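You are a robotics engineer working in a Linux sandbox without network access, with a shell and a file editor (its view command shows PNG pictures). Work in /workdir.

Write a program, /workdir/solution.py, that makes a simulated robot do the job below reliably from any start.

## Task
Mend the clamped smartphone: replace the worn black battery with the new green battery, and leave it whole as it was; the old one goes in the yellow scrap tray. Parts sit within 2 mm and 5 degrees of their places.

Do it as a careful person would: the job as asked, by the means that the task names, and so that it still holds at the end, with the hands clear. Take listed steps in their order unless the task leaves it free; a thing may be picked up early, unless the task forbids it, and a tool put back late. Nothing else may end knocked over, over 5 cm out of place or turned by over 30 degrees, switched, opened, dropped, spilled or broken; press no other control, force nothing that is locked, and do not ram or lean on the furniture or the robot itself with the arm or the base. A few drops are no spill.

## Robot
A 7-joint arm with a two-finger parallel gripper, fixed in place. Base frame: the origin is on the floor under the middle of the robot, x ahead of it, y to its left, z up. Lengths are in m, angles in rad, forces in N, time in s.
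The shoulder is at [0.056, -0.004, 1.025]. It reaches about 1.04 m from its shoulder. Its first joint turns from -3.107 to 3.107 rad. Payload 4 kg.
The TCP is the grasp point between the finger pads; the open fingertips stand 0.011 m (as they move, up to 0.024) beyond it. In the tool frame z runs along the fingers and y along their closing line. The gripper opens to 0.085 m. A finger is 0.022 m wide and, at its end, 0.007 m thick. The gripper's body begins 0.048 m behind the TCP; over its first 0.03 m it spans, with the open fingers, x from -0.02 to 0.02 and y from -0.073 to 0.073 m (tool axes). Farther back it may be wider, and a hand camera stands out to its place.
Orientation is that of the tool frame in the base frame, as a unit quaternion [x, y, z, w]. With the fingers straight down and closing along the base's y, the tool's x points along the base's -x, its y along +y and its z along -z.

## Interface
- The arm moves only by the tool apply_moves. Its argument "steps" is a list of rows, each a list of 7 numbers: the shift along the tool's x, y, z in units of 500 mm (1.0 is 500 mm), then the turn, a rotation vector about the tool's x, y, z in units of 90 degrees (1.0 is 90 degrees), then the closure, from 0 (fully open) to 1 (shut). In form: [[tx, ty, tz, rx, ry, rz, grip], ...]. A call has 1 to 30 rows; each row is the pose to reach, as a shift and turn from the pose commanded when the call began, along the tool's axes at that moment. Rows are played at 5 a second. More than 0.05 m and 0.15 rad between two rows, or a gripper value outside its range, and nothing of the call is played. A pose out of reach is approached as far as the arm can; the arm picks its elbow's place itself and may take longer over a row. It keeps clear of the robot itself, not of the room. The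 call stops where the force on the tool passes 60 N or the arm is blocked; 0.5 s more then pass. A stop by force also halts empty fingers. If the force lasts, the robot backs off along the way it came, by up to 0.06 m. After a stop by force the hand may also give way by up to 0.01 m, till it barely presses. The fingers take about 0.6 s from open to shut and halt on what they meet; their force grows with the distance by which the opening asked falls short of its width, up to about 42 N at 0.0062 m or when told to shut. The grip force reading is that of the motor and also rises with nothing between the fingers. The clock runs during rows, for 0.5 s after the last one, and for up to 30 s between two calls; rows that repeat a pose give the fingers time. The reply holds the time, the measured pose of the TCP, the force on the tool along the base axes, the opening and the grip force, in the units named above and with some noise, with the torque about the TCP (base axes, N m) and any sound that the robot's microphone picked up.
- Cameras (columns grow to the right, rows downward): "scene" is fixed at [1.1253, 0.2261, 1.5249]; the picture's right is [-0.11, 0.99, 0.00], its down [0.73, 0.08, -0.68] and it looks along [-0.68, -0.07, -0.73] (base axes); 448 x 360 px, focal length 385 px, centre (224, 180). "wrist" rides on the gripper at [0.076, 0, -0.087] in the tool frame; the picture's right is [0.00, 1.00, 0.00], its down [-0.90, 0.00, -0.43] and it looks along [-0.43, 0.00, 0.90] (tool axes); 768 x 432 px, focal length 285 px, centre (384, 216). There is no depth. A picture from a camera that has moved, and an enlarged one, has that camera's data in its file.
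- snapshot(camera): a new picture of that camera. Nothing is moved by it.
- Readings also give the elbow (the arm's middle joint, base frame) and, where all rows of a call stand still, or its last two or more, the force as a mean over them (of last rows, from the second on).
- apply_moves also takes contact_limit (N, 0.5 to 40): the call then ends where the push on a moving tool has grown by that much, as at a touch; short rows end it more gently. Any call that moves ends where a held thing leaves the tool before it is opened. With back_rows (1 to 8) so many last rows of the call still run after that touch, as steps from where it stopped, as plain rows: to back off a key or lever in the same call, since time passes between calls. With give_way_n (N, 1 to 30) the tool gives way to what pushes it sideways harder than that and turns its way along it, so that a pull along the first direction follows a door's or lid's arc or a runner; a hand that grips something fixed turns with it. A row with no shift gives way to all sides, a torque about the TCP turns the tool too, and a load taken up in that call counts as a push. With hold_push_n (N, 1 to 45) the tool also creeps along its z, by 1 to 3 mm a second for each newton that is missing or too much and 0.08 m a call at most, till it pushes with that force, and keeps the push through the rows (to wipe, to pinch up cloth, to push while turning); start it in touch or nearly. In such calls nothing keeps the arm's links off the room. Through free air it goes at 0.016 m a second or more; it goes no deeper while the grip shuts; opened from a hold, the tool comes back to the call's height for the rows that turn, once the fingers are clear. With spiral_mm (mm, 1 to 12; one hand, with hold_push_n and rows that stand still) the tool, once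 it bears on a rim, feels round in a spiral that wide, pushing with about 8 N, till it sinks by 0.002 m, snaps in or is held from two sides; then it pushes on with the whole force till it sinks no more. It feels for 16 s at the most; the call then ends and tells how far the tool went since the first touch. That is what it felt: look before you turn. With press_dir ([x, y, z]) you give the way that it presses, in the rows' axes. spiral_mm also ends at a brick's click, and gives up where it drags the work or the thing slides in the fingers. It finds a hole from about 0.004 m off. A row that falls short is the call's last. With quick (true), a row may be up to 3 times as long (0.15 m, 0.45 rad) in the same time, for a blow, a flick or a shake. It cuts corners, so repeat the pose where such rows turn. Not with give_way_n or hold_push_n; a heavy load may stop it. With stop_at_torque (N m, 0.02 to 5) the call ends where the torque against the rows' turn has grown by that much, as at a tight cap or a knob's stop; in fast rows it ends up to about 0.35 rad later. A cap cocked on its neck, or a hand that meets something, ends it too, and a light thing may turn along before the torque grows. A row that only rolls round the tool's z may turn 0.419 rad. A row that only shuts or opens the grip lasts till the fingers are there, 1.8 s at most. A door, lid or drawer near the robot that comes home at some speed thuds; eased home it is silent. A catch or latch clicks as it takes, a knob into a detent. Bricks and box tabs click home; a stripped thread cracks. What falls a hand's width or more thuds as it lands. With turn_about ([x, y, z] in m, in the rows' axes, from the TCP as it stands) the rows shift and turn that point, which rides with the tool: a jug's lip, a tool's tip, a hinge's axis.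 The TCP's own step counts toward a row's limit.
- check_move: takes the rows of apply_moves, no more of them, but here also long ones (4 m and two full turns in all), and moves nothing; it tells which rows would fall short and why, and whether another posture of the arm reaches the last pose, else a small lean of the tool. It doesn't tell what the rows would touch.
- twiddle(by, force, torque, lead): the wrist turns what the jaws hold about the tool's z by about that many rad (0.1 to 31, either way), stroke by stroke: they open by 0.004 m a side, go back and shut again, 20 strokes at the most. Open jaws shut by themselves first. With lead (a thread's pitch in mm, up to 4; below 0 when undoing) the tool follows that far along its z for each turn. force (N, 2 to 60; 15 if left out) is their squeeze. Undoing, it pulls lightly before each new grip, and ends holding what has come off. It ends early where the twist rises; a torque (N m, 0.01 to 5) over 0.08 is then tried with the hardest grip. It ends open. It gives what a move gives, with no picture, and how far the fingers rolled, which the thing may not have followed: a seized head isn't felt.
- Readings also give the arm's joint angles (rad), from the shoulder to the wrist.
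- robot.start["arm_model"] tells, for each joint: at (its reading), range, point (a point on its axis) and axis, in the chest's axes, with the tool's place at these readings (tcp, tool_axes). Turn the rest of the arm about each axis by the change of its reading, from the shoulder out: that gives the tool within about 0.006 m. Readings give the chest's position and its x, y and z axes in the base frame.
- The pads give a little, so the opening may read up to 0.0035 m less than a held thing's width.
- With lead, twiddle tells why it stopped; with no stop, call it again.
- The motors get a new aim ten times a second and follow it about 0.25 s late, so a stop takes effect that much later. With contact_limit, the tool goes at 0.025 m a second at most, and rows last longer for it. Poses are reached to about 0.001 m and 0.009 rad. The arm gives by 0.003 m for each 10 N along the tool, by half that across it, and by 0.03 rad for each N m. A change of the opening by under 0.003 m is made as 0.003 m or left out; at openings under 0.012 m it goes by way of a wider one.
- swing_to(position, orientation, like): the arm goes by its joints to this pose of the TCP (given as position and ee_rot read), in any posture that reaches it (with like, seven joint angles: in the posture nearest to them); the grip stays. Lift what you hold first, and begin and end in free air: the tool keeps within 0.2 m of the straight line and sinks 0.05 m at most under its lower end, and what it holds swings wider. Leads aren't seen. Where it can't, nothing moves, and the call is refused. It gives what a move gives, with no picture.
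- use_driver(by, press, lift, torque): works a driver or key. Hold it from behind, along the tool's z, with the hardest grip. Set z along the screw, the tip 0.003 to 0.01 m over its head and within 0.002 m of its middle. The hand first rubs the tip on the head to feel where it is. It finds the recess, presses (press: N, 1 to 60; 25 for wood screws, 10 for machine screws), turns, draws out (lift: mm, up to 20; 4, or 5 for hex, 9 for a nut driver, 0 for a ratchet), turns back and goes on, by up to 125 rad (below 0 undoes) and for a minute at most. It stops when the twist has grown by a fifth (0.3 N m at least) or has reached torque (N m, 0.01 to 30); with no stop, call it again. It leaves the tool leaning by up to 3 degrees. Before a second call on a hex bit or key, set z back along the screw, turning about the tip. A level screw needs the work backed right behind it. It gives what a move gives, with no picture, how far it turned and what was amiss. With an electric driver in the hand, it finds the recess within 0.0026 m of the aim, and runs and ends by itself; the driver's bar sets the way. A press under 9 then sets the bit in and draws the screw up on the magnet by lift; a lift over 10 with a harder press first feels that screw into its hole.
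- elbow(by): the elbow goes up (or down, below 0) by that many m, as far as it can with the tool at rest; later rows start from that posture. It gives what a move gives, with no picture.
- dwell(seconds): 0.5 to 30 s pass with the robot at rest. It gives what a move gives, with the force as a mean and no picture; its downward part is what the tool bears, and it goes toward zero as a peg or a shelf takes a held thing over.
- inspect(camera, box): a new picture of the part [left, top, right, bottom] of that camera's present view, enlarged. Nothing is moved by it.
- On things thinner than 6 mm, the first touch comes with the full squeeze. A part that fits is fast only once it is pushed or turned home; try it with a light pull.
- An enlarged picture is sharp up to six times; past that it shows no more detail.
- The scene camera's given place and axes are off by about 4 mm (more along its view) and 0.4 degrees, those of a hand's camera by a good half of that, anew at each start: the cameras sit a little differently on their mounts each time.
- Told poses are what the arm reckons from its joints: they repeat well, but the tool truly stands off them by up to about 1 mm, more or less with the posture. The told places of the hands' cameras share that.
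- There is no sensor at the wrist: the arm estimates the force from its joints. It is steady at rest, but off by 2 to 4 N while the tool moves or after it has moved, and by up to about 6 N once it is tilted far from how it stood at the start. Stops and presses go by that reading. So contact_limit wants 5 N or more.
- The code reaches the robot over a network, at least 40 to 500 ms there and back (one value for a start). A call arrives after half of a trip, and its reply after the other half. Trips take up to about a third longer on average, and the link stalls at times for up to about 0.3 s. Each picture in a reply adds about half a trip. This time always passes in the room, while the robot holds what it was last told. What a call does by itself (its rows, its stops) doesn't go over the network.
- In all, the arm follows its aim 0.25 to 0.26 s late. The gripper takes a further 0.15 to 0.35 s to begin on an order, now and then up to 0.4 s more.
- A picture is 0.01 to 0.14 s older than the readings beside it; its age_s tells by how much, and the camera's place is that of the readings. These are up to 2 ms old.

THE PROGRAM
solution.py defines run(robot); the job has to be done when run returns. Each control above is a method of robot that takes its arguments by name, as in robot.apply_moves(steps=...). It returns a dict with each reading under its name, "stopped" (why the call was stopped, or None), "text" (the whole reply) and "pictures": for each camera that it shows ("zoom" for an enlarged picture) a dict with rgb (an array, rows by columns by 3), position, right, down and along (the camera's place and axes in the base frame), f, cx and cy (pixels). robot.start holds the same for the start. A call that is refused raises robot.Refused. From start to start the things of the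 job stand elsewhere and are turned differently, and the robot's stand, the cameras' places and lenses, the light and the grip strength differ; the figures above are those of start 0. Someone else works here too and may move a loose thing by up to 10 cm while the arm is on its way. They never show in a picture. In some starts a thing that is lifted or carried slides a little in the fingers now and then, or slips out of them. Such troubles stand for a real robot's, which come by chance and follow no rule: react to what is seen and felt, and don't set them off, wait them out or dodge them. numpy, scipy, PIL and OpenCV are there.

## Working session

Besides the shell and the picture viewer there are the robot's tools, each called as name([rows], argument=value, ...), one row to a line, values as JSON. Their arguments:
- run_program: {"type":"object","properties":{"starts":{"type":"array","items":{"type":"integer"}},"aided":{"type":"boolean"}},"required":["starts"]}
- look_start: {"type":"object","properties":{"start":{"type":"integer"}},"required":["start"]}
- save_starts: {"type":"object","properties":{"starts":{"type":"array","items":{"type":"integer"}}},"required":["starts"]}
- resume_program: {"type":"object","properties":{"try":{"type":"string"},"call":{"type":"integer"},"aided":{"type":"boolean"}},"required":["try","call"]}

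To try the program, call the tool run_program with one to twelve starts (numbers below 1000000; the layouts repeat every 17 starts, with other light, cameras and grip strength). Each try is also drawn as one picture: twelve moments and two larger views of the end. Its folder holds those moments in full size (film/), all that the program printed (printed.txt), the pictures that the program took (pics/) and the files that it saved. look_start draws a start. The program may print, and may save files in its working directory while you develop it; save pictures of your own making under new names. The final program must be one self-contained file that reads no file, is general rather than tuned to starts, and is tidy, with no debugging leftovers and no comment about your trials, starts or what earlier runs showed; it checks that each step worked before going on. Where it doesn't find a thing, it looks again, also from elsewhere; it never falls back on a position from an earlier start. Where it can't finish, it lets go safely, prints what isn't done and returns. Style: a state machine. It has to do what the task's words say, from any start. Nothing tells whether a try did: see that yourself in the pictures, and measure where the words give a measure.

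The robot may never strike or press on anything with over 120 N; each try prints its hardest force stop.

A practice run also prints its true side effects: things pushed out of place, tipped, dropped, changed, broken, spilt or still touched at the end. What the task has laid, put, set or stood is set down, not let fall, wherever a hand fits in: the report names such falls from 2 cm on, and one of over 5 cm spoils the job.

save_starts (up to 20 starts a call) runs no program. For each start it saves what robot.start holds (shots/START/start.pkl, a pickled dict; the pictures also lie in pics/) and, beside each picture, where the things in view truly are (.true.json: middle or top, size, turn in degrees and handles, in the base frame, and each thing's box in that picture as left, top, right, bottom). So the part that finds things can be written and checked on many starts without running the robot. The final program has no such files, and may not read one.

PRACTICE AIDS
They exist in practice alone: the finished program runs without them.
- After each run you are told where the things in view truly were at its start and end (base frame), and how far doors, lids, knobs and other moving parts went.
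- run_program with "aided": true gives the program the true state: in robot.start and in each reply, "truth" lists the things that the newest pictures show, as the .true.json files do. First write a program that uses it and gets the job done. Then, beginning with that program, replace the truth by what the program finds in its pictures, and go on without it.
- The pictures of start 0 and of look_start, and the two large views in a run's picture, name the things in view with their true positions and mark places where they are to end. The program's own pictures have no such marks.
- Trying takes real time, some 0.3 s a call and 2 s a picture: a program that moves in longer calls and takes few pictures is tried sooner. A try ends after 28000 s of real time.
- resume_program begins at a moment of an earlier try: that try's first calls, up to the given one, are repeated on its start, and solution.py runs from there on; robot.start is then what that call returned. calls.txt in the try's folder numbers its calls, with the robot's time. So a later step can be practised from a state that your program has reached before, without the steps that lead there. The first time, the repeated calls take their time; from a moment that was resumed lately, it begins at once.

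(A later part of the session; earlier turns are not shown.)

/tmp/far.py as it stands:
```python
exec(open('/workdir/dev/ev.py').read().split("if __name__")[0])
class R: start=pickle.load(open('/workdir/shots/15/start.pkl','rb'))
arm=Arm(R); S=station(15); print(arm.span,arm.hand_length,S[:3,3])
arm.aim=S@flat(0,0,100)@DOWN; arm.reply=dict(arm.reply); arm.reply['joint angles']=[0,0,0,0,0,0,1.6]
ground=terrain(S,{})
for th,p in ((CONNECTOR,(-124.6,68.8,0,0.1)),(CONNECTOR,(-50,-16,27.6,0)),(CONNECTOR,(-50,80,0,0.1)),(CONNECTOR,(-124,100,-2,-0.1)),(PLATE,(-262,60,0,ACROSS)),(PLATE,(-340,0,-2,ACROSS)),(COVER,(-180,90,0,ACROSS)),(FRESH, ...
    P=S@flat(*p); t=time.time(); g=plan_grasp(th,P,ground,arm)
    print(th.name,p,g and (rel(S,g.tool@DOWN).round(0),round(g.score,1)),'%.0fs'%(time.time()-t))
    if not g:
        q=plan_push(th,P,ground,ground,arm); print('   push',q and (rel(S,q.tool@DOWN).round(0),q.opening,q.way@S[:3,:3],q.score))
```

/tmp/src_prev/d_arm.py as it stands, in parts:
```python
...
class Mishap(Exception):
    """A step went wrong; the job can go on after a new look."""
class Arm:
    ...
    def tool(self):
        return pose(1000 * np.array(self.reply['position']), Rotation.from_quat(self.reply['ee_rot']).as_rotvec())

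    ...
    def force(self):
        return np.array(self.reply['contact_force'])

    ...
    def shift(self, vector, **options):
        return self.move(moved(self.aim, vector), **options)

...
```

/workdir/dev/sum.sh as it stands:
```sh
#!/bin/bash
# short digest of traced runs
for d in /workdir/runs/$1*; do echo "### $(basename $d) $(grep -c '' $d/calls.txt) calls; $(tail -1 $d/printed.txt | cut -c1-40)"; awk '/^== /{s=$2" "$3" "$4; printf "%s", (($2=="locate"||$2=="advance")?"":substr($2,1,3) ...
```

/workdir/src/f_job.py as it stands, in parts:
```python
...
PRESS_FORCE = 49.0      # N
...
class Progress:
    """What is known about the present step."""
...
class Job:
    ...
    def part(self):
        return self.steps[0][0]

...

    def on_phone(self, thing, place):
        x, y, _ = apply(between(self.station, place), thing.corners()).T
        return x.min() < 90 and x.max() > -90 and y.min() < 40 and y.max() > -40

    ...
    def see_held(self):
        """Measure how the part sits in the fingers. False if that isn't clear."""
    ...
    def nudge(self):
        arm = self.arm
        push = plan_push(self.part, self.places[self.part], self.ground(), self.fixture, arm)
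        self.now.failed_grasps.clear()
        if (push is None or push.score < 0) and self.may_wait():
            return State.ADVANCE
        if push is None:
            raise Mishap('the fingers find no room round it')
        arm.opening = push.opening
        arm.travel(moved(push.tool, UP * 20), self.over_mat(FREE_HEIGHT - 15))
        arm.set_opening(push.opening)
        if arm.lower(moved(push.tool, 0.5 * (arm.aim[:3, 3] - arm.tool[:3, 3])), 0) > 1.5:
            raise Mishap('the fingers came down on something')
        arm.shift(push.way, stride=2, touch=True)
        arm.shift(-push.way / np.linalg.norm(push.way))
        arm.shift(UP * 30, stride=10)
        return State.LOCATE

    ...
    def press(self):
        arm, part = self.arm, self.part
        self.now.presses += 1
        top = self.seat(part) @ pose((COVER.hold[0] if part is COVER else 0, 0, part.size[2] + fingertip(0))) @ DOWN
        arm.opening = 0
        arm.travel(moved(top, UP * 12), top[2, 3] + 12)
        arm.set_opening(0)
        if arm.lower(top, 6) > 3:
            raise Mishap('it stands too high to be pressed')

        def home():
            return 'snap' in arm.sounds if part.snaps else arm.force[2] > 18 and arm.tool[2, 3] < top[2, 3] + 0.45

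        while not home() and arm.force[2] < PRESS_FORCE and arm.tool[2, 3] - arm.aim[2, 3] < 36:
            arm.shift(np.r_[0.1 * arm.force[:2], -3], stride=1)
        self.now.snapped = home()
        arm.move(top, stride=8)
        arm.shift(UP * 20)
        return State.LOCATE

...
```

run_program(starts=[300,301,302,303,304,305,306,307,308,309,310,311], aided=true)

```text
start 300: the program ran to its end; ended at 452 s after 419 calls; force stops 0; side effects: none; picture: runs/040_start300/film.png
truly, at the start (base frame, m): new green battery middle [0.51, 0.291, 0.764], turned -49.0 degrees; phone back cover middle [0.421, 0.407, 0.797], turned -45.0 degrees; yellow scrap tray top [0.588, 0.202, 0.766], turned -45.0 degrees; scrap tray middle [0.588, 0.202, 0.772], turned -45.0 degrees; phone leaflet middle [0.767, 0.059, 0.829], turned -47.0 degrees
truly, at the end (base frame, m): phone back cover middle [0.421, 0.407, 0.797], turned -45.0 degrees; worn black battery middle [0.587, 0.203, 0.768], turned -45.0 degrees; yellow scrap tray top [0.588, 0.202, 0.766], turned -45.0 degrees; scrap tray middle [0.588, 0.202, 0.772], turned -45.0 degrees; phone leaflet middle [0.767, 0.059, 0.829], turned -47.0 degrees; screen cloth middle [0.884, 0.245, 0.761], its own corners [[0.777, 0.243, 0.761], [0.884, 0.141, 0.761], [0.988, 0.246, 0.761], [0.881, 0.347, 0.761]], 100% lying open; battery tester switch middle [0.684, 0.543, 0.786], turned to -14.0 degrees (shut -14.0, open 14.0); water bottle middle [0.972, 0.131, 0.846], turned -45.0 degrees; UV lamp drawer middle [0.873, 0.499, 0.78], slid to 0.0 (shut 0.0, open 0.165)
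truly, parts that move: tester charge key slides from 0 (shut) to 1 (open) mm: -0 at the start, -0 to -0 on the way, -0 at the end; battery tester switch turns from -14 (shut) to 14 (open) degrees: -14 at the start, -14 to -14 on the way, -14 at the end; warming plate switch turns from -14 (shut) to 14 (open) degrees: -14 at the start, -14 to -14 on the way, -14 at the end; warming plate dial turns from 0 (shut) to 180 (open) degrees: 0 at the start, 0 to 0 on the way, 0 at the end; tester contact lid turns from 0 (shut) to 105 (open) degrees: -0 at the start, -0 to -0 on the way, -0 at the end; UV lamp drawer slides from 0 (shut) to 165 (open) mm: 0 at the start, 0 to 0 on the way, 0 at the end; UV lamp start key slides from 0 (shut) to 1 (open) mm: -0 at the start, -0 to -0 on the way, -0 at the end
Done: the new battery is in, the phone is whole, the worn battery is in the scrap tray.

start 301: the program ran to its end; ended at 500 s after 411 calls; force stops 0; side effects: none; picture: runs/040_start301/film.png
truly, at the start (base frame, m): new green battery middle [0.649, 0.259, 0.769], turned -63.0 degrees; phone back cover middle [0.527, 0.371, 0.797], turned -45.0 degrees; yellow scrap tray top [0.704, 0.162, 0.766], turned -44.0 degrees; white phone middle [0.527, 0.612, 0.764], turned 45.0 degrees; scrap tray middle [0.704, 0.162, 0.772], turned -44.0 degrees
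truly, at the end (base frame, m): phone back cover middle [0.527, 0.371, 0.797], turned -45.0 degrees; worn black battery middle [0.705, 0.163, 0.768], turned -45.0 degrees; yellow scrap tray top [0.704, 0.162, 0.766], turned -44.0 degrees; scrap tray middle [0.704, 0.162, 0.772], turned -44.0 degrees; phone leaflet middle [0.873, 0.028, 0.829], turned -45.0 degrees; screen cloth middle [0.99, 0.21, 0.761], its own corners [[0.883, 0.208, 0.761], [0.99, 0.106, 0.761], [1.094, 0.21, 0.761], [0.987, 0.312, 0.761]], 100% lying open; battery tester switch middle [0.79, 0.507, 0.786], turned to -14.0 degrees (shut -14.0, open 14.0); water bottle middle [1.078, 0.096, 0.846], turned -45.0 degrees; UV lamp drawer middle [0.98, 0.464, 0.78], slid to 0.0 (shut 0.0, open 0.165)
truly, parts that move: battery tester switch turns from -14 (shut) to 14 (open) degrees: -14 at the start, -14 to -14 on the way, -14 at the end; warming plate switch turns from -14 (shut) to 14 (open) degrees: -14 at the start, -14 to -14 on the way, -14 at the end; warming plate dial turns from 0 (shut) to 180 (open) degrees: 0 at the start, 0 to 0 on the way, 0 at the end; tester charge key slides from 0 (shut) to 1 (open) mm: -0 at the start, -0 to -0 on the way, -0 at the end; tester contact lid turns from 0 (shut) to 105 (open) degrees: -0 at the start, -0 to -0 on the way, -0 at the end; UV lamp drawer slides from 0 (shut) to 165 (open) mm: 0 at the start, 0 to 0 on the way, 0 at the end; UV lamp start key slides from 0 (shut) to 1 (open) mm: -0 at the start, -0 to -0 on the way, -0 at the end
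coil plate: it slipped out of the fingers
Done: the new battery is in, the phone is whole, the worn battery is in the scrap tray.

start 302: the program ran to its end; ended at 472 s after 391 calls; force stops 0; side effects: none; picture: runs/040_start302/film.png
truly, at the start (base frame, m): new green battery middle [0.53, 0.283, 0.771], turned -45.0 degrees; phone back cover middle [0.456, 0.442, 0.797], turned -45.0 degrees; yellow scrap tray top [0.642, 0.251, 0.766], turned -43.0 degrees; white phone middle [0.456, 0.682, 0.764], turned 45.0 degrees
truly, at the end (base frame, m): phone back cover middle [0.456, 0.442, 0.797], turned -45.0 degrees; worn black battery middle [0.642, 0.252, 0.768], turned -43.0 degrees; yellow scrap tray top [0.642, 0.251, 0.766], turned -43.0 degrees; scrap tray middle [0.642, 0.251, 0.772], turned -43.0 degrees; phone leaflet middle [0.803, 0.098, 0.829], turned -45.0 degrees; screen cloth middle [0.92, 0.28, 0.761], its own corners [[0.812, 0.278, 0.761], [0.919, 0.176, 0.761], [1.023, 0.28, 0.761], [0.916, 0.382, 0.761]], 100% lying open; water bottle middle [1.008, 0.166, 0.846], turned -45.0 degrees; UV lamp drawer middle [0.909, 0.534, 0.78], slid to 0.0 (shut 0.0, open 0.165); UV curing lamp middle [0.933, 0.559, 0.812], turned -45.0 degrees
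truly, parts that move: tester charge key slides from 0 (shut) to 1 (open) mm: -0 at the start, -0 to -0 on the way, -0 at the end; battery tester switch turns from -14 (shut) to 14 (open) degrees: -14 at the start, -14 to -14 on the way, -14 at the end; warming plate switch turns from -14 (shut) to 14 (open) degrees: -14 at the start, -14 to -14 on the way, -14 at the end; tester contact lid turns from 0 (shut) to 105 (open) degrees: -0 at the start, -0 to -0 on the way, -0 at the end; UV lamp drawer slides from 0 (shut) to 165 (open) mm: 0 at the start, 0 to 0 on the way, 0 at the end
Done: the new battery is in, the phone is whole, the worn battery is in the scrap tray.

start 303: the program ran to its end; ended at 510 s after 388 calls; force stops 0; side effects: none; picture: runs/040_start303/film.png
truly, at the start (base frame, m): new green battery middle [0.583, 0.237, 0.771], turned -49.0 degrees; phone back cover middle [0.527, 0.371, 0.797], turned -45.0 degrees; yellow scrap tray top [0.714, 0.175, 0.766], turned -49.0 degrees
truly, at the end (base frame, m): phone back cover middle [0.527, 0.371, 0.797], turned -45.0 degrees; worn black battery middle [0.714, 0.176, 0.768], turned -49.0 degrees; yellow scrap tray top [0.714, 0.175, 0.766], turned -49.0 degrees; scrap tray middle [0.714, 0.175, 0.772], turned -49.0 degrees; phone leaflet middle [0.87, 0.027, 0.829], turned -43.0 degrees; screen cloth middle [0.99, 0.21, 0.761], its own corners [[0.883, 0.208, 0.761], [0.99, 0.106, 0.761], [1.094, 0.21, 0.761], [0.987, 0.312, 0.761]], 100% lying open; UV lamp start key middle [0.979, 0.362, 0.842], slid to -0.0 (shut 0.0, open 0.001); water bottle cap middle [1.078, 0.096, 0.927], turned -45.0 degrees; water bottle middle [1.078, 0.096, 0.846], turned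 -45.0 degrees; UV lamp drawer middle [0.98, 0.464, 0.78], slid to 0.0 (shut 0.0, open 0.165); UV curing lamp middle [1.004, 0.488, 0.812], turned -45.0 degrees
truly, parts that move: tester charge key slides from 0 (shut) to 1 (open) mm: -0 at the start, -0 to -0 on the way, -0 at the end; battery tester switch turns from -14 (shut) to 14 (open) degrees: -14 at the start, -14 to -14 on the way, -14 at the end; UV lamp start key slides from 0 (shut) to 1 (open) mm: -0 at the start, -0 to -0 on the way, -0 at the end; UV lamp drawer slides from 0 (shut) to 165 (open) mm: 0 at the start, 0 to 0 on the way, 0 at the end
Done: the new battery is in, the phone is whole, the worn battery is in the scrap tray.

start 304: the program ran to its end; ended at 522 s after 472 calls; force stops 0; side effects: none; picture: runs/040_start304/film.png
truly, at the start (base frame, m): new green battery middle [0.653, 0.352, 0.768], turned -54.0 degrees; phone back cover middle [0.562, 0.478, 0.797], turned -45.0 degrees; yellow scrap tray top [0.736, 0.273, 0.766], turned -39.0 degrees
truly, at the end (base frame, m): phone back cover middle [0.562, 0.478, 0.797], turned -45.0 degrees; worn black battery middle [0.739, 0.274, 0.768], turned -39.0 degrees; yellow scrap tray top [0.736, 0.273, 0.766], turned -39.0 degrees; scrap tray middle [0.736, 0.273, 0.772], turned -39.0 degrees; phone leaflet middle [0.909, 0.134, 0.829], turned -45.0 degrees; screen cloth middle [1.026, 0.316, 0.761], its own corners [[0.918, 0.314, 0.761], [1.025, 0.212, 0.761], [1.129, 0.316, 0.761], [1.022, 0.418, 0.761]], 100% lying open; UV lamp start key middle [1.015, 0.468, 0.842], slid to -0.0 (shut 0.0, open 0.001); battery tester switch middle [0.825, 0.613, 0.786], turned to -14.0 degrees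 (shut -14.0, open 14.0); water bottle middle [1.114, 0.202, 0.846], turned -45.0 degrees; UV lamp drawer middle [1.015, 0.57, 0.78], slid to 0.0 (shut 0.0, open 0.165)
truly, parts that move: tester charge key slides from 0 (shut) to 1 (open) mm: -0 at the start, -0 to -0 on the way, -0 at the end; battery tester switch turns from -14 (shut) to 14 (open) degrees: -14 at the start, -14 to -14 on the way, -14 at the end; warming plate switch turns from -14 (shut) to 14 (open) degrees: -14 at the start, -14 to -14 on the way, -14 at the end; warming plate dial turns from 0 (shut) to 180 (open) degrees: 0 at the start, 0 to 0 on the way, 0 at the end; tester contact lid turns from 0 (shut) to 105 (open) degrees: -0 at the start, -0 to -0 on the way, -0 at the end; UV lamp start key slides from 0 (shut) to 1 (open) mm: -0 at the start, -0 to -0 on the way, -0 at the end; UV lamp drawer slides from 0 (shut) to 165 (open) mm: 0 at the start, 0 to 0 on the way, 0 at the end; bit case lid turns from 0 (shut) to 120 (open) degrees: -0 at the start, -0 to -0 on the way, -0 at the end
worn battery: it slipped out of the fingers
Done: the new battery is in, the phone is whole, the worn battery is in the scrap tray.

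start 305: the program ran to its end; ended at 515 s after 388 calls; force stops 0; side effects: none; picture: runs/040_start305/film.png
truly, at the start (base frame, m): new green battery middle [0.481, 0.328, 0.771], turned -38.0 degrees; phone back cover middle [0.421, 0.477, 0.797], turned -45.0 degrees; yellow scrap tray top [0.585, 0.274, 0.766], turned -45.0 degrees
truly, at the end (base frame, m): phone back cover middle [0.421, 0.477, 0.797], turned -45.0 degrees; worn black battery middle [0.584, 0.274, 0.768], turned -45.0 degrees; yellow scrap tray top [0.585, 0.274, 0.766], turned -45.0 degrees; scrap tray middle [0.585, 0.274, 0.772], turned -45.0 degrees; phone leaflet middle [0.767, 0.134, 0.829], turned -45.0 degrees; screen cloth middle [0.884, 0.316, 0.761], its own corners [[0.777, 0.314, 0.761], [0.884, 0.212, 0.761], [0.988, 0.316, 0.761], [0.881, 0.418, 0.761]], 100% lying open; battery tester switch middle [0.684, 0.613, 0.786], turned to -14.0 degrees (shut -14.0, open 14.0); water bottle cap middle [0.972, 0.202, 0.927], turned -45.0 degrees; water bottle middle [0.972, 0.202, 0.846], turned -45.0 degrees; UV lamp drawer middle [0.873, 0.57, 0.78], slid to 0.0 (shut 0.0, open 0.165)
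truly, parts that move: tester charge key slides from 0 (shut) to 1 (open) mm: -0 at the start, -0 to -0 on the way, -0 at the end; battery tester switch turns from -14 (shut) to 14 (open) degrees: -14 at the start, -14 to -14 on the way, -14 at the end; warming plate dial turns from 0 (shut) to 180 (open) degrees: 0 at the start, 0 to 0 on the way, 0 at the end; warming plate switch turns from -14 (shut) to 14 (open) degrees: -14 at the start, -14 to -14 on the way, -14 at the end; tester contact lid turns from 0 (shut) to 105 (open) degrees: -0 at the start, -0 to -0 on the way, -0 at the end; UV lamp drawer slides from 0 (shut) to 165 (open) mm: 0 at the start, 0 to 0 on the way, 0 at the end; UV lamp start key slides from 0 (shut) to 1 (open) mm: -0 at the start, -0 to -0 on the way, -0 at the end; bit case lid turns from 0 (shut) to 120 (open) degrees: -0 at the start, -0 to -0 on the way, -0 at the end
Done: the new battery is in, the phone is whole, the worn battery is in the scrap tray.

start 306: the program ran to its end; ended at 598 s after 407 calls; force stops 0; side effects: none; picture: runs/040_start306/film.png
truly, at the start (base frame, m): new green battery middle [0.532, 0.321, 0.771], turned -47.0 degrees; phone back cover middle [0.421, 0.407, 0.797], turned -45.0 degrees; yellow scrap tray top [0.594, 0.211, 0.766], turned -45.0 degrees; white phone middle [0.42, 0.647, 0.764], turned 45.0 degrees
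truly, at the end (base frame, m): phone back cover middle [0.421, 0.407, 0.797], turned -45.0 degrees; worn black battery middle [0.594, 0.211, 0.768], turned -45.0 degrees; yellow scrap tray top [0.594, 0.211, 0.766], turned -45.0 degrees; scrap tray middle [0.594, 0.211, 0.772], turned -45.0 degrees; phone leaflet middle [0.767, 0.063, 0.829], turned -45.0 degrees; screen cloth middle [0.884, 0.245, 0.761], its own corners [[0.777, 0.243, 0.761], [0.884, 0.141, 0.761], [0.988, 0.246, 0.761], [0.881, 0.347, 0.761]], 100% lying open; UV lamp start key middle [0.873, 0.397, 0.842], slid to -0.0 (shut 0.0, open 0.001); battery tester switch middle [0.684, 0.543, 0.786], turned to -14.0 degrees (shut -14.0, open 14.0); water bottle cap middle [0.972, 0.131, 0.927], turned -45.0 degrees; water bottle middle [0.972, 0.131, 0.846], turned -45.0 degrees; UV lamp drawer middle [0.873, 0.499, 0.78], slid to 0.0 (shut 0.0, open 0.165); UV curing lamp middle [0.898, 0.524, 0.812], turned -45.0 degrees
truly, parts that move: tester charge key slides from 0 (shut) to 1 (open) mm: -0 at the start, -0 to -0 on the way, -0 at the end; battery tester switch turns from -14 (shut) to 14 (open) degrees: -14 at the start, -14 to -14 on the way, -14 at the end; warming plate dial turns from 0 (shut) to 180 (open) degrees: 0 at the start, 0 to 0 on the way, 0 at the end; tester contact lid turns from 0 (shut) to 105 (open) degrees: -0 at the start, -0 to -0 on the way, -0 at the end; warming plate switch turns from -14 (shut) to 14 (open) degrees: -14 at the start, -14 to -14 on the way, -14 at the end; UV lamp start key slides from 0 (shut) to 1 (open) mm: -0 at the start, -0 to -0 on the way, -0 at the end; UV lamp drawer slides from 0 (shut) to 165 (open) mm: 0 at the start, 0 to 0 on the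 way, 0 at the end; bit case lid turns from 0 (shut) to 120 (open) degrees: -0 at the start, -0 to -0 on the way, -0 at the end
Done: the new battery is in, the phone is whole, the worn battery is in the scrap tray.

start 307: the program ran to its end; ended at 457 s after 405 calls; force stops 0; side effects: none; picture: runs/040_start307/film.png
truly, at the start (base frame, m): new green battery middle [0.597, 0.278, 0.768], turned -59.0 degrees; phone back cover middle [0.491, 0.407, 0.797], turned -45.0 degrees; yellow scrap tray top [0.682, 0.221, 0.766], turned -48.0 degrees
truly, at the end (base frame, m): phone back cover middle [0.491, 0.407, 0.797], turned -45.0 degrees; worn black battery middle [0.682, 0.222, 0.768], turned -48.0 degrees; yellow scrap tray top [0.682, 0.221, 0.766], turned -48.0 degrees; scrap tray middle [0.682, 0.221, 0.772], turned -48.0 degrees; phone leaflet middle [0.833, 0.063, 0.829], turned -46.0 degrees; screen cloth middle [0.955, 0.245, 0.761], its own corners [[0.848, 0.243, 0.761], [0.954, 0.141, 0.761], [1.059, 0.245, 0.761], [0.952, 0.347, 0.761]], 100% lying open; water bottle cap middle [1.043, 0.131, 0.927], turned -45.0 degrees; water bottle middle [1.043, 0.131, 0.846], turned -45.0 degrees; UV lamp drawer middle [0.944, 0.499, 0.78], slid to 0.0 (shut 0.0, open 0.165); UV curing lamp middle [0.969, 0.523, 0.812], turned -45.0 degrees
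truly, parts that move: tester charge key slides from 0 (shut) to 1 (open) mm: -0 at the start, -0 to -0 on the way, -0 at the end; battery tester switch turns from -14 (shut) to 14 (open) degrees: -14 at the start, -14 to -14 on the way, -14 at the end; warming plate switch turns from -14 (shut) to 14 (open) degrees: -14 at the start, -14 to -14 on the way, -14 at the end; warming plate dial turns from 0 (shut) to 180 (open) degrees: 0 at the start, 0 to 0 on the way, 0 at the end; tester contact lid turns from 0 (shut) to 105 (open) degrees: -0 at the start, -0 to -0 on the way, -0 at the end; UV lamp drawer slides from 0 (shut) to 165 (open) mm: 0 at the start, 0 to 0 on the way, 0 at the end; UV lamp start key slides from 0 (shut) to 1 (open) mm: -0 at the start, -0 to -0 on the way, -0 at the end
Done: the new battery is in, the phone is whole, the worn battery is in the scrap tray.

start 308: the program ran to its end; ended at 588 s after 483 calls; force stops 0; side effects: none; picture: runs/040_start308/film.png
truly, at the start (base frame, m): new green battery middle [0.674, 0.343, 0.771], turned -44.0 degrees; phone back cover middle [0.527, 0.442, 0.797], turned -45.0 degrees; yellow scrap tray top [0.715, 0.239, 0.766], turned -45.0 degrees
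truly, at the end (base frame, m): phone back cover middle [0.527, 0.442, 0.797], turned -45.0 degrees; worn black battery middle [0.716, 0.239, 0.768], turned -45.0 degrees; yellow scrap tray top [0.716, 0.239, 0.766], turned -45.0 degrees; scrap tray middle [0.716, 0.239, 0.772], turned -45.0 degrees; phone leaflet middle [0.868, 0.095, 0.829], turned -44.0 degrees; screen cloth middle [0.99, 0.28, 0.761], its own corners [[0.883, 0.279, 0.761], [0.99, 0.177, 0.761], [1.094, 0.281, 0.761], [0.987, 0.383, 0.761]], 100% lying open; UV lamp start key middle [0.979, 0.432, 0.842], slid to -0.0 (shut 0.0, open 0.001); water bottle cap middle [1.078, 0.167, 0.927], turned -45.0 degrees; water bottle middle [1.078, 0.167, 0.846], turned -45.0 degrees; UV lamp drawer middle [0.98, 0.535, 0.78], slid to 0.0 (shut 0.0, open 0.165); UV curing lamp middle [1.004, 0.559, 0.812], turned -45.0 degrees
truly, parts that move: battery tester switch turns from -14 (shut) to 14 (open) degrees: -14 at the start, -14 to -14 on the way, -14 at the end; tester charge key slides from 0 (shut) to 1 (open) mm: -0 at the start, -0 to -0 on the way, -0 at the end; warming plate dial turns from 0 (shut) to 180 (open) degrees: 0 at the start, 0 to 0 on the way, 0 at the end; tester contact lid turns from 0 (shut) to 105 (open) degrees: -0 at the start, -0 to -0 on the way, -0 at the end; UV lamp start key slides from 0 (shut) to 1 (open) mm: -0 at the start, -0 to -0 on the way, -0 at the end; UV lamp drawer slides from 0 (shut) to 165 (open) mm: 0 at the start, 0 to 0 on the way, 0 at the end; bit case lid turns from 0 (shut) to 120 (open) degrees: -0 at the start, -0 to -0 on the way, -0 at the end
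worn battery: it slipped out of the fingers
worn battery: it slipped out of the fingers
Done: the new battery is in, the phone is whole, the worn battery is in the scrap tray.

start 309: the program ran to its end; ended at 459 s after 377 calls; force stops 0; side effects: none; picture: runs/040_start309/film.png
truly, at the start (base frame, m): new green battery middle [0.451, 0.349, 0.768], turned -64.0 degrees; phone back cover middle [0.35, 0.477, 0.797], turned -45.0 degrees; yellow scrap tray top [0.545, 0.285, 0.766], turned -47.0 degrees
truly, at the end (base frame, m): phone back cover middle [0.35, 0.477, 0.797], turned -45.0 degrees; worn black battery middle [0.544, 0.286, 0.768], turned -47.0 degrees; yellow scrap tray top [0.545, 0.285, 0.766], turned -47.0 degrees; scrap tray middle [0.545, 0.285, 0.772], turned -47.0 degrees; phone leaflet middle [0.696, 0.134, 0.829], turned -45.0 degrees; screen cloth middle [0.814, 0.316, 0.761], its own corners [[0.706, 0.314, 0.761], [0.813, 0.212, 0.761], [0.917, 0.316, 0.761], [0.81, 0.418, 0.761]], 100% lying open; water bottle middle [0.901, 0.202, 0.846], turned -45.0 degrees; UV lamp drawer middle [0.803, 0.57, 0.78], slid to 0.0 (shut 0.0, open 0.165); UV curing lamp middle [0.827, 0.594, 0.812], turned -45.0 degrees
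truly, parts that move: warming plate switch turns from -14 (shut) to 14 (open) degrees: -14 at the start, -14 to -14 on the way, -14 at the end; warming plate dial turns from 0 (shut) to 180 (open) degrees: 0 at the start, 0 to 0 on the way, 0 at the end; tester charge key slides from 0 (shut) to 1 (open) mm: -0 at the start, -0 to -0 on the way, -0 at the end; battery tester switch turns from -14 (shut) to 14 (open) degrees: -14 at the start, -14 to -14 on the way, -14 at the end; tester contact lid turns from 0 (shut) to 105 (open) degrees: -0 at the start, -0 to -0 on the way, -0 at the end; UV lamp drawer slides from 0 (shut) to 165 (open) mm: 0 at the start, 0 to 0 on the way, 0 at the end; UV lamp start key slides from 0 (shut) to 1 (open) mm: -0 at the start, -0 to -0 on the way, -0 at the end
Done: the new battery is in, the phone is whole, the worn battery is in the scrap tray.

start 310: the program ran to its end; ended at 480 s after 419 calls; force stops 0; side effects: none; picture: runs/040_start310/film.png
truly, at the start (base frame, m): new green battery middle [0.491, 0.295, 0.769], turned -45.0 degrees; phone back cover middle [0.385, 0.442, 0.797], turned -45.0 degrees; yellow scrap tray top [0.566, 0.235, 0.766], turned -46.0 degrees; scrap tray middle [0.566, 0.235, 0.772], turned -46.0 degrees; phone leaflet middle [0.723, 0.088, 0.829], turned -46.0 degrees
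truly, at the end (base frame, m): phone back cover middle [0.385, 0.442, 0.797], turned -45.0 degrees; worn black battery middle [0.566, 0.236, 0.768], turned -46.0 degrees; yellow scrap tray top [0.566, 0.235, 0.766], turned -46.0 degrees; scrap tray middle [0.566, 0.235, 0.772], turned -46.0 degrees; phone leaflet middle [0.723, 0.088, 0.829], turned -46.0 degrees; screen cloth middle [0.849, 0.28, 0.761], its own corners [[0.741, 0.278, 0.761], [0.848, 0.177, 0.761], [0.952, 0.281, 0.761], [0.845, 0.383, 0.761]], 100% lying open; water bottle cap middle [0.937, 0.167, 0.927], turned -45.0 degrees; water bottle middle [0.937, 0.167, 0.846], turned -45.0 degrees; UV lamp drawer middle [0.838, 0.535, 0.78], slid to 0.0 (shut 0.0, open 0.165)
truly, parts that move: tester charge key slides from 0 (shut) to 1 (open) mm: -0 at the start, -0 to -0 on the way, -0 at the end; battery tester switch turns from -14 (shut) to 14 (open) degrees: -14 at the start, -14 to -14 on the way, -14 at the end; warming plate switch turns from -14 (shut) to 14 (open) degrees: -14 at the start, -14 to -14 on the way, -14 at the end; warming plate dial turns from 0 (shut) to 180 (open) degrees: 0 at the start, 0 to 0 on the way, 0 at the end; tester contact lid turns from 0 (shut) to 105 (open) degrees: -0 at the start, -0 to -0 on the way, -0 at the end; UV lamp drawer slides from 0 (shut) to 165 (open) mm: 0 at the start, 0 to 0 on the way, 0 at the end; UV lamp start key slides from 0 (shut) to 1 (open) mm: -0 at the start, -0 to -0 on the way, -0 at the end; bit case lid turns from 0 (shut) to 120 (open) degrees: -0 at the start, -0 to -0 on the way, -0 at the end
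Done: the new battery is in, the phone is whole, the worn battery is in the scrap tray.

start 311: the program ran to its end; ended at 582 s after 415 calls; force stops 0; side effects: none; picture: runs/040_start311/film.png
truly, at the start (base frame, m): new green battery middle [0.563, 0.28, 0.77], turned -46.0 degrees; phone back cover middle [0.491, 0.407, 0.797], turned -45.0 degrees; yellow scrap tray top [0.667, 0.201, 0.766], turned -46.0 degrees
truly, at the end (base frame, m): phone back cover middle [0.491, 0.407, 0.797], turned -45.0 degrees; worn black battery middle [0.666, 0.201, 0.768], turned -46.0 degrees; yellow scrap tray top [0.667, 0.201, 0.766], turned -46.0 degrees; scrap tray middle [0.667, 0.201, 0.772], turned -46.0 degrees; phone leaflet middle [0.838, 0.063, 0.829], turned -45.0 degrees; screen cloth middle [0.955, 0.245, 0.761], its own corners [[0.848, 0.243, 0.761], [0.954, 0.141, 0.761], [1.059, 0.245, 0.761], [0.952, 0.347, 0.761]], 100% lying open; UV lamp start key middle [0.944, 0.397, 0.842], slid to -0.0 (shut 0.0, open 0.001); battery tester switch middle [0.755, 0.542, 0.786], turned to -14.0 degrees (shut -14.0, open 14.0); water bottle cap middle [1.043, 0.131, 0.927], turned -45.0 degrees; water bottle middle [1.043, 0.131, 0.846], turned -45.0 degrees; UV lamp drawer middle [0.944, 0.499, 0.78], slid to 0.0 (shut 0.0, open 0.165)
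truly, parts that move: tester charge key slides from 0 (shut) to 1 (open) mm: -0 at the start, -0 to -0 on the way, -0 at the end; battery tester switch turns from -14 (shut) to 14 (open) degrees: -14 at the start, -14 to -14 on the way, -14 at the end; warming plate switch turns from -14 (shut) to 14 (open) degrees: -14 at the start, -14 to -14 on the way, -14 at the end; warming plate dial turns from 0 (shut) to 180 (open) degrees: 0 at the start, 0 to 0 on the way, 0 at the end; tester contact lid turns from 0 (shut) to 105 (open) degrees: -0 at the start, -0 to -0 on the way, -0 at the end; UV lamp start key slides from 0 (shut) to 1 (open) mm: -0 at the start, -0 to -0 on the way, -0 at the end; UV lamp drawer slides from 0 (shut) to 165 (open) mm: 0 at the start, 0 to 0 on the way, 0 at the end; bit case lid turns from 0 (shut) to 120 (open) degrees: -0 at the start, -0 to -0 on the way, -0 at the end
Done: the new battery is in, the phone is whole, the worn battery is in the scrap tray.
```

```bash
cd /workdir; dev/sum.sh 040 | grep -v '^###'; for d in runs/040*; do echo $(basename $d) $(grep -o 'heard: [a-z, ]*' $d/trace.txt | sed 's/heard: //' | tr '\n' ' ') '| maxF' $(grep -o 'F \[[^]]*\]' $d/trace.txt | tr -d 'F[]' | awk '{f=sqrt($1*$1+$2*$2+$3*$3); if(f>m)m=f} END{print int(m)}'); done
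```

```text
surbc ASIDE grawb lifwb laywb granb lifnb laynb granb lifnb insnb prenb CLOSE 
surbc ASIDE grawb lifwb laywb granb lifnb insnb prenb gract lifct insct prect gracp lifcp inscp [it slipped out of the fingers] reccp gracp lifcp inscp precp grabc lifbc insbc prebc 
surbc ASIDE grawb lifwb laywb granb lifnb insnb prenb CLOSE 
surbc ASIDE grawb lifwb laywb granb lifnb insnb prenb CLOSE 
surbc ASIDE grawb lifwb laywb [it slipped out of the fingers] recwb {miss worn} grawb lifwb laywb granb lifnb laynb granb lifnb insnb prenb CLOSE 
surbc ASIDE grawb lifwb laywb granb lifnb insnb prenb CLOSE 
surbc ASIDE grawb lifwb laywb granb lifnb laynb granb lifnb insnb prenb CLOSE 
surbc ASIDE grawb lifwb laywb granb lifnb laynb granb lifnb insnb prenb CLOSE 
surbc ASIDE grawb lifwb laywb [it slipped out of the fingers] recwb grawb lifwb laywb [it slipped out of the fingers] recwb grawb lifwb laywb granb lifnb insnb prenb CLOSE 
surbc ASIDE grawb lifwb laywb granb lifnb insnb prenb CLOSE 
surbc ASIDE grawb lifwb laywb granb lifnb laynb granb lifnb insnb prenb CLOSE 
surbc ASIDE grawb lifwb laywb granb lifnb laynb granb lifnb insnb prenb CLOSE 
040_start300 pop pop pop snap snap snap | maxF 25
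040_start301 pop pop pop snap snap snap | maxF 23
040_start302 pop pop pop snap snap snap | maxF 35
040_start303 pop pop pop snap snap snap | maxF 33
040_start304 pop pop pop snap snap snap | maxF 33
040_start305 pop pop pop snap snap snap | maxF 22
040_start306 pop pop pop snap snap snap | maxF 27
040_start307 pop pop pop snap stopped in row pop snap stopped in row snap snap | maxF 19
040_start308 pop pop pop snap snap snap | maxF 37
040_start309 pop pop pop snap snap snap | maxF 23
040_start310 pop pop pop snap snap snap | maxF 26
040_start311 pop pop pop snap snap snap | maxF 33
```

```bash
cd /workdir; grep -n -B12 -A10 "snap stopped" runs/040_start307/trace.txt | cut -c1-210 | head -70
```

```text
447-     fit connector 1 (-50.5 -15.8 34.3 | -0.1 0.2 -0.1) -> (-50.6 -15.8 34.4 | -0.1 0.2 -0.1) q 1.00
448-  held True part (-50.6 -15.8 34.4 | -0.1 0.2 -0.1) offset [ 0.25 -0.32 -0.02] [-0.3 -0.3  0. ]
449-== insert connector t=314.3 call=281
450-    mv (-53.4 -15.9 62.5 | 0.1 -0.1 -0.1) e [-0.2  0.4  0.3] F [ 1 -2 -1] w 24.0 gf 36
451-    mv (-23.4 -0.6 64.3 | 0.1 -0.1 -0.1) e [ 0.2  0.  -0.1] F [0 0 0] w 24.0 gf 36
452-      TRUE battery connector (-20.2 -0.4 40.0 | 0.0 -0.0 0.1) tilt 0
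453-     fit connector 1 (-21.1 -0.5 39.9 | -0.1 0.2 -0.1) -> (-21.2 -0.4 40.0 | -0.1 0.3 -0.1) q 1.00
454-     fit connector 1 (-21.2 -0.4 40.0 | -0.1 0.3 -0.1) -> (-21.2 -0.4 40.1 | -0.1 0.4 -0.1) q 1.00
455-  held True part (-21.2 -0.4 40.1 | -0.1 0.4 -0.1) offset [ 0.34 -0.32 -0.15] [-0.2 -0.4 -0. ]
456-    mv (-23.5 -0.8 62.1 | 0.1 -0.1 -0.1) e [ 0.  -0.1 -0.1] F [0 0 1] w 24.0 gf 36
457-    mv (-23.8 -0.9 60.1 | 0.1 -0.1 -0.1) e [-0.2 -0.1 -0.1] F [1 0 1] w 24.0 gf 36
458-    mv (-23.9 -0.6 58.6 | 0.1 -0.1 -0.1) e [-0.2  0.   0.2] F [1 0 1] w 24.0 gf 36
459:    mv (-23.8 -0.1 51.9 | 0.1 0.0 -0.1) e [-0.2  0.6 -0. ] F [3 0 2] w 24.0 gf 36 heard: snap stopped in row 7: the force on the tool changed by as much as was aske
460-  lowered gap 0.64
461-    mv (-23.4 -0.8 52.0 | 0.1 0.0 0.4) e [ 0.3 -0.2  0.1] F [2 0 1] w 30.7 gf 0 heard: pop
462-    mv (-23.6 -0.9 72.4 | 0.1 0.0 0.4) e [ 0.  -0.2  0.3] F [ 1 -1 -1] w 30.7 gf 0
463-== press connector t=325.7 call=291
464-    mv (-20.4 0.2 66.9 | 0.3 -0.0 -0.1) e [ 0.4  0.2 -0.2] F [ 1 -1  0] w 0.0 gf 30
465-    mv (-20.4 0.2 66.9 | 0.3 -0.0 -0.1) e [ 0.4  0.2 -0.2] F [ 1 -1  0] w 0.0 gf 30
466:    mv (-20.5 0.3 55.3 | 0.1 0.0 -0.1) e [0.3 0.3 0. ] F [ 1 -1  0] w 0.0 gf 30 heard: snap stopped in row 10: the force on the tool changed by as much as was ask
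467-  lowered gap 0.20
468-    mv (-20.5 0.4 55.7 | 0.3 -0.0 -0.1) e [0.3 0.4 0.6] F [ 1 -1  0] w 0.0 gf 30
469-    mv (-20.3 0.3 75.0 | 0.3 -0.0 -0.1) e [ 0.5  0.3 -0.1] F [ 0 -1  1] w 0.0 gf 30
470-== locate connector t=331.8 call=296 [ 0.8  0.9 -0.1  1.2  0.1  1.1  1.5]
471-    mv (-20.8 0.2 94.6 | 0.3 -0.0 -0.1) e [-0.   0.2 -0.4] F [ 1 -2  0] w 0.0 gf 30
472-    mv (-21.7 -49.0 117.6 | 0.3 -0.0 -0.1) e [-0.2  0.6  0.2] F [ 1 -1 -1] w 85.1 gf 0
473-      TRUE battery connector (-20.2 -0.4 27.0 | 0.0 -0.0 0.1) tilt 0
474-    mv (-22.0 0.4 116.8 | 0.1 -0.1 0.0) e [-0.5  0.2 -0.4] F [ 0 -2  1] w 85.1 gf 0
475-     fit connector 1 (-21.3 0.2 27.3 | -0.1 0.5 -0.1) -> (-21.0 -0.1 26.9 | 0.5 0.5 0.3) q 0.96
476-     fit connector 2 (-21.0 -0.1 26.9 | 0.5 0.5 0.3) -> (-20.5 -0.2 25.8 | 0.1 -0.4 0.1) q 0.93
```

```bash
cd /workdir; cat runs/0[34]*/trace.txt | grep -o 'heard: .*' | sed 's/ stopped.*//; s/ out of.*//' | sort | uniq -c | sort -rn | head -20; for d in runs/03[05689]* runs/040*; do s=$(grep -o 'heard: [a-z, ]*' $d/trace.txt | sed 's/heard: //; s/stopped.*//' | tr -d ' ' | tr '\n' ' '); [ "$s" != "pop pop pop snap snap snap " ] && echo $(basename $d) $s; done; grep -n "sounds\|snapped" src/*.py
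```

```text
    120 heard: snap
    120 heard: pop
030_start100
030_start105 pop pop pop snap pop snap snap snap
035_start100 pop pop pop snap pop snap snap snap
036_start238
040_start307 pop pop pop snap pop snap snap snap
src/d_arm.py:22:        self.sounds = ''
src/d_arm.py:96:        self.sounds += ' '.join(line for line in text.splitlines() if line.startswith('heard'))
src/f_job.py:43:    snapped: bool = False
src/f_job.py:298:        if seated and self.now.snapped:
src/f_job.py:434:            arm.sounds = ''
src/f_job.py:451:            return 'snap' in arm.sounds if part.snaps else arm.force[2] > 18 and arm.tool[2, 3] < top[2, 3] + 0.45
src/f_job.py:455:        self.now.snapped = home()
src/f_job.py:462:        self.now, self.arm.sounds = Progress(), ''grep: runs/036_start238/trace.txt: No such file or directory
```

```bash
cd /workdir; for r in 030_start105 035_start100; do echo $r; awk '/== insert/{p=1} p&&/^==|heard|lowered/{print}' runs/$r/trace.txt | cut -c1-150 | head -40 | grep -B3 -A8 "pop"; done; grep -n -A14 "== press connector" runs/030_start105/trace.txt | cut -c1-150
```

```text
030_start105
== insert connector t=276.2 call=248
    mv (-24.2 0.4 51.9 | 0.2 0.1 -0.1) e [-0.2  0.4 -0. ] F [-1  0  0] w 24.2 gf 40 heard: snap stopped in row 7: the force on the tool changed by as 
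  lowered gap 0.79
    mv (-24.0 -0.5 52.1 | 0.3 -0.4 -0.1) e [ 0.  -0.5  0.2] F [-2  0  0] w 30.8 gf 0 heard: pop
== press connector t=286.9 call=258
    mv (-21.0 0.2 55.2 | -0.3 -0.1 -0.1) e [-0.2  0.2  0. ] F [0 0 0] w 0.0 gf 33 heard: snap stopped in row 10: the force on the tool changed by as m
  lowered gap 0.10
== locate connector t=293.1 call=263
== advance connector t=298.0 call=270
== locate coil plate t=298.0 call=270
== grasp coil plate t=303.7 call=276
  lowered gap 0.02
035_start100
490:== press connector t=286.9 call=258
491-    mv (-21.0 0.2 67.4 | -0.3 -0.1 0.0) e [-0.2  0.2  0.3] F [-2 -1  0] w 0.0 gf 33
492-    mv (-21.1 0.3 67.5 | -0.3 -0.1 0.0) e [-0.3  0.3  0.4] F [-2 -1  0] w 0.0 gf 33
493-    mv (-21.0 0.2 55.2 | -0.3 -0.1 -0.1) e [-0.2  0.2  0. ] F [0 0 0] w 0.0 gf 33 heard: snap stopped in row 10: the force on the tool changed by 
494-  lowered gap 0.10
495-    mv (-21.0 0.1 55.2 | -0.3 -0.1 -0.1) e [-0.2  0.1  0.1] F [-1  0  0] w 0.0 gf 34
496-    mv (-20.5 -0.3 75.1 | -0.2 -0.1 -0.1) e [ 0.3 -0.3  0. ] F [0 0 0] w 0.0 gf 33
497-== locate connector t=293.1 call=263
498-    mv (-20.9 -0.2 94.9 | -0.3 -0.1 -0.1) e [-0.1 -0.2 -0.1] F [-2  1 -1] w 0.0 gf 33
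499-    mv (-20.9 -49.7 118.1 | 0.1 0.0 -0.1) e [ 0.3 -0.2  0.3] F [0 0 0] w 84.6 gf 0
500-      TRUE battery connector (-20.7 -0.1 27.1 | 0.0 0.0 -0.1) tilt 0
501-    mv (-21.5 0.7 117.9 | -0.3 0.0 -0.1) e [-0.1  0.1  0.1] F [-1  0  0] w 84.6 gf 0
502-     fit connector 1 (-21.3 0.5 27.7 | 0.0 0.2 -0.2) -> (-21.2 -0.3 27.1 | -0.1 0.3 -0.0) q 0.91
503-     fit connector 2 (-21.2 -0.3 27.1 | -0.1 0.3 -0.0) -> (-21.1 -0.4 27.0 | -0.7 0.5 -0.3) q 0.91
504-     fit connector 1 (-21.3 -0.8 27.7 | 0.0 0.0 179.9) -> (-21.2 -0.3 27.1 | 0.5 0.1 180.0) q 0.91
```

```bash
cd /workdir; python - <<'E'
p='src/d_arm.py'; s=open(p).read()
s=s.replace("""        self.sounds = ''
""","""        self.latched = False    # the last sound of a catch was its snap, not its pop
""")
s=s.replace("""        self.sounds += ' '.join(line for line in text.splitlines() if line.startswith('heard'))
""","""        heard = ' '.join(line for line in text.splitlines() if line.startswith('heard'))
        if 'snap' in heard or 'pop' in heard:
            self.latched = heard.rfind('snap') > heard.rfind('pop')
""")
open(p,'w').write(s)
p='src/f_job.py'; s=open(p).read()
s=s.replace("""    snapped: bool = False
""","""    bottomed: bool = False      # the part was felt to lie on the floor of its seat
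""")
s=s.replace("        if seated and self.now.snapped:\n","        if seated and self.is_home():\n")
s=s.replace("            arm.sounds = ''\n","")
s=s.replace("""            raise Mishap('it stands too high to be pressed')

        def home():
            return 'snap' in arm.sounds if part.snaps else arm.force[2] > 18 and arm.tool[2, 3] < top[2, 3] + 0.45

        while not home() and arm.force[2] < PRESS_FORCE and arm.tool[2, 3] - arm.aim[2, 3] < 36:
            arm.shift(np.r_[0.1 * arm.force[:2], -3], stride=1)
        self.now.snapped = home()
""","""            raise Mishap('it stands too high to be pressed')
        while not self.is_home() and arm.force[2] < PRESS_FORCE and arm.tool[2, 3] - arm.aim[2, 3] < 36:
            arm.shift(np.r_[0.1 * arm.force[:2], -3], stride=1)
            self.now.bottomed = arm.force[2] > 18 and arm.tool[2, 3] < top[2, 3] + 0.45
""")
s=s.replace("self.now, self.arm.sounds = Progress(), ''","self.now, self.arm.latched = Progress(), False")
s=s.replace("""        self.now.failed_grasps.clear()
        clear = self.see_held()
""","""        self.now.failed_grasps.clear()
        self.now.bottomed = arm.latched = False
        clear = self.see_held()
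""")
s=s.replace("""    def on_phone(self, thing, place):
""","""    def is_home(self):
        return self.arm.latched if self.part.snaps else self.now.bottomed

    def on_phone(self, thing, place):
""")
open(p,'w').write(s)
E
grep -n "sounds\|snapped" src/*.py dev/drop.py dev/far.py; ./build.sh trace; grep -h -B2 -A2 "heard" runs/040_start307/calls.txt | head -20; grep -A12 "== press new" runs/040_start30[0-3]/trace.txt | grep "mv" | cut -c1-140 | head -40
```

```text
1394 solution.py
runs/040_start300/trace.txt-    mv (17.0 0.2 64.9 | 0.1 -0.3 0.0) e [ 0.   0.2 -0.1] F [0 0 1] w 0.0 gf 38
runs/040_start300/trace.txt-    mv (16.9 0.1 64.9 | 0.1 -0.2 0.0) e [-0.1  0.1 -0.1] F [0 0 1] w 0.0 gf 39
runs/040_start300/trace.txt-    mv (17.1 0.0 53.3 | 0.1 -0.2 0.0) e [0.1 0.  0. ] F [0 0 2] w 0.0 gf 38 stopped in row 10: the force on the 
runs/040_start300/trace.txt-    mv (17.1 0.1 53.2 | 0.2 -0.2 0.1) e [0.1 0.1 2.9] F [-1 -1  6] w 0.0 gf 39
runs/040_start300/trace.txt-    mv (17.1 0.0 53.1 | 0.2 -0.2 0.1) e [0.2 0.1 5.8] F [-2 -2 12] w 0.0 gf 38
runs/040_start300/trace.txt-    mv (17.1 0.0 53.1 | 0.2 -0.2 0.1) e [0.2 0.4 8.8] F [-3 -3 17] w 0.0 gf 38
runs/040_start300/trace.txt-    mv (17.1 -0.0 53.1 | 0.5 -0.0 0.1) e [ 0.1  0.8 11.8] F [-3 -3 21] w 0.0 gf 38
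runs/040_start300/trace.txt-    mv (17.1 0.1 53.2 | 0.1 -0.2 0.0) e [0.1 0.1 0.1] F [0 1 2] w 0.0 gf 39
runs/040_start300/trace.txt-    mv (16.9 -0.5 72.5 | 0.1 -0.2 0.1) e [-0.1 -0.5 -0.6] F [1 1 0] w 0.0 gf 39
runs/040_start300/trace.txt-    mv (16.6 0.0 94.5 | 0.1 -0.2 0.1) e [-0.4 -0.  -0.5] F [0 1 0] w 0.0 gf 38
runs/040_start301/trace.txt-    mv (17.1 0.6 65.4 | 0.3 0.1 -0.2) e [0.1 0.6 0.4] F [ 1 -3  0] w 0.0 gf 39
runs/040_start301/trace.txt-    mv (17.1 0.4 65.2 | 0.3 0.1 -0.2) e [0.1 0.4 0.2] F [ 1 -3  0] w 0.0 gf 40
runs/040_start301/trace.txt-    mv (17.0 0.2 53.2 | 0.2 0.1 -0.2) e [0.  0.2 0. ] F [ 0 -2  1] w 0.0 gf 40 stopped in row 10: the force on t
runs/040_start301/trace.txt-    mv (16.9 0.3 53.2 | 0.3 0.1 -0.2) e [-0.2  0.4  3. ] F [-1 -3  6] w 0.0 gf 39
runs/040_start301/trace.txt-    mv (16.9 0.4 52.7 | 0.5 -0.0 -0.2) e [-0.4  0.9  5.5] F [ 0 -2  8] w 0.0 gf 39
runs/040_start301/trace.txt-    mv (16.9 0.4 52.8 | 0.6 0.0 -0.2) e [-0.5  1.   8.6] F [-2 -3 12] w 0.0 gf 40
runs/040_start301/trace.txt-    mv (16.9 0.4 52.8 | 0.6 0.0 -0.2) e [-0.6  1.4 11.6] F [-3 -5 17] w 0.0 gf 39
runs/040_start301/trace.txt-    mv (16.9 0.4 52.8 | 0.7 0.1 -0.1) e [-0.8  1.9 14.6] F [-4 -6 22] w 0.0 gf 39
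runs/040_start301/trace.txt-    mv (16.7 -0.2 53.0 | 0.3 -0.0 -0.1) e [-0.2 -0.1 -0. ] F [ 1 -2  1] w 0.0 gf 40
runs/040_start301/trace.txt-    mv (16.7 -0.5 73.0 | 0.3 0.1 -0.1) e [-0.2 -0.4 -0. ] F [ 0 -1  0] w 0.0 gf 40
runs/040_start302/trace.txt-    mv (17.0 -0.2 64.7 | -0.1 -0.0 -0.0) e [ 0.  -0.2 -0.3] F [ 0  0 -1] w 0.0 gf 39
runs/040_start302/trace.txt-    mv (17.1 -0.2 64.8 | -0.1 -0.0 -0.0) e [ 0.1 -0.2 -0.2] F [ 0  0 -1] w 0.0 gf 39
runs/040_start302/trace.txt-    mv (16.9 -0.6 53.4 | -0.3 0.0 -0.0) e [-0.1 -0.6  0. ] F [ 1 -1  1] w 0.0 gf 39 stopped in row 10: the force
runs/040_start302/trace.txt-    mv (16.9 -0.4 53.4 | -0.1 -0.0 -0.0) e [-0.2 -0.4  3. ] F [ 0 -2  6] w 0.0 gf 38
runs/040_start302/trace.txt-    mv (16.8 -0.4 53.1 | 0.0 -0.0 -0.0) e [-0.3 -0.2  5.7] F [-2 -3 10] w 0.0 gf 38
runs/040_start302/trace.txt-    mv (16.8 -0.4 52.9 | 0.0 -0.1 -0.0) e [-0.4  0.1  8.5] F [-2 -4 13] w 0.0 gf 39
runs/040_start302/trace.txt-    mv (17.0 -0.4 52.6 | 0.1 0.0 -0.0) e [-0.4  0.6 11.2] F [-4 -4 18] w 0.0 gf 38
runs/040_start302/trace.txt-    mv (17.0 -0.4 52.6 | 0.3 -0.0 -0.0) e [-0.3  1.1 14.2] F [-4 -5 22] w 0.0 gf 39
runs/040_start302/trace.txt-    mv (17.0 -0.4 52.7 | -0.1 -0.0 -0.0) e [-0.  -0.3 -0.2] F [1 0 2] w 0.0 gf 39
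runs/040_start302/trace.txt-    mv (17.0 0.1 73.5 | -0.1 -0.0 -0.0) e [0.1 0.2 0.6] F [-1  0  0] w 0.0 gf 39
runs/040_start303/trace.txt-    mv (17.0 0.0 64.7 | -0.1 0.3 0.4) e [ 0.   0.  -0.3] F [ 0 -2  0] w 0.0 gf 21
runs/040_start303/trace.txt-    mv (17.0 0.0 64.8 | -0.1 0.3 0.4) e [ 0.   0.  -0.2] F [ 0 -2  0] w 0.0 gf 22
runs/040_start303/trace.txt-    mv (16.9 0.2 53.1 | -0.2 0.3 0.4) e [-0.1  0.2  0. ] F [0 0 1] w 0.0 gf 21 stopped in row 9: the force on th
runs/040_start303/trace.txt-    mv (16.9 0.4 53.0 | -0.1 0.3 0.4) e [-0.1  0.4  2.9] F [-1 -1  6] w 0.0 gf 29
runs/040_start303/trace.txt-    mv (17.1 0.2 52.5 | -0.0 0.1 0.4) e [0.1 0.4 5.4] F [-3 -2 11] w 0.0 gf 28
runs/040_start303/trace.txt-    mv (17.1 0.2 52.5 | -0.0 0.1 0.4) e [0.1 0.7 8.4] F [-4 -3 14] w 0.0 gf 29
runs/040_start303/trace.txt-    mv (17.1 0.2 52.5 | 0.2 0.1 0.4) e [ 0.1  1.2 11.4] F [-4 -3 18] w 0.0 gf 28
runs/040_start303/trace.txt-    mv (17.1 0.2 52.6 | -0.1 0.3 0.4) e [ 0.1  0.1 -0.3] F [0 0 3] w 0.0 gf 21
runs/040_start303/trace.txt-    mv (16.8 0.1 73.0 | -0.1 0.3 0.4) e [-0.3  0.   0.1] F [ 0  0 -2] w 0.0 gf 22
runs/040_start303/trace.txt-    mv (16.7 -0.6 94.8 | -0.1 0.3 0.4) e [-0.4 -0.7 -0.2] F [ 1  0 -1] w 0.0 gf 21
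```

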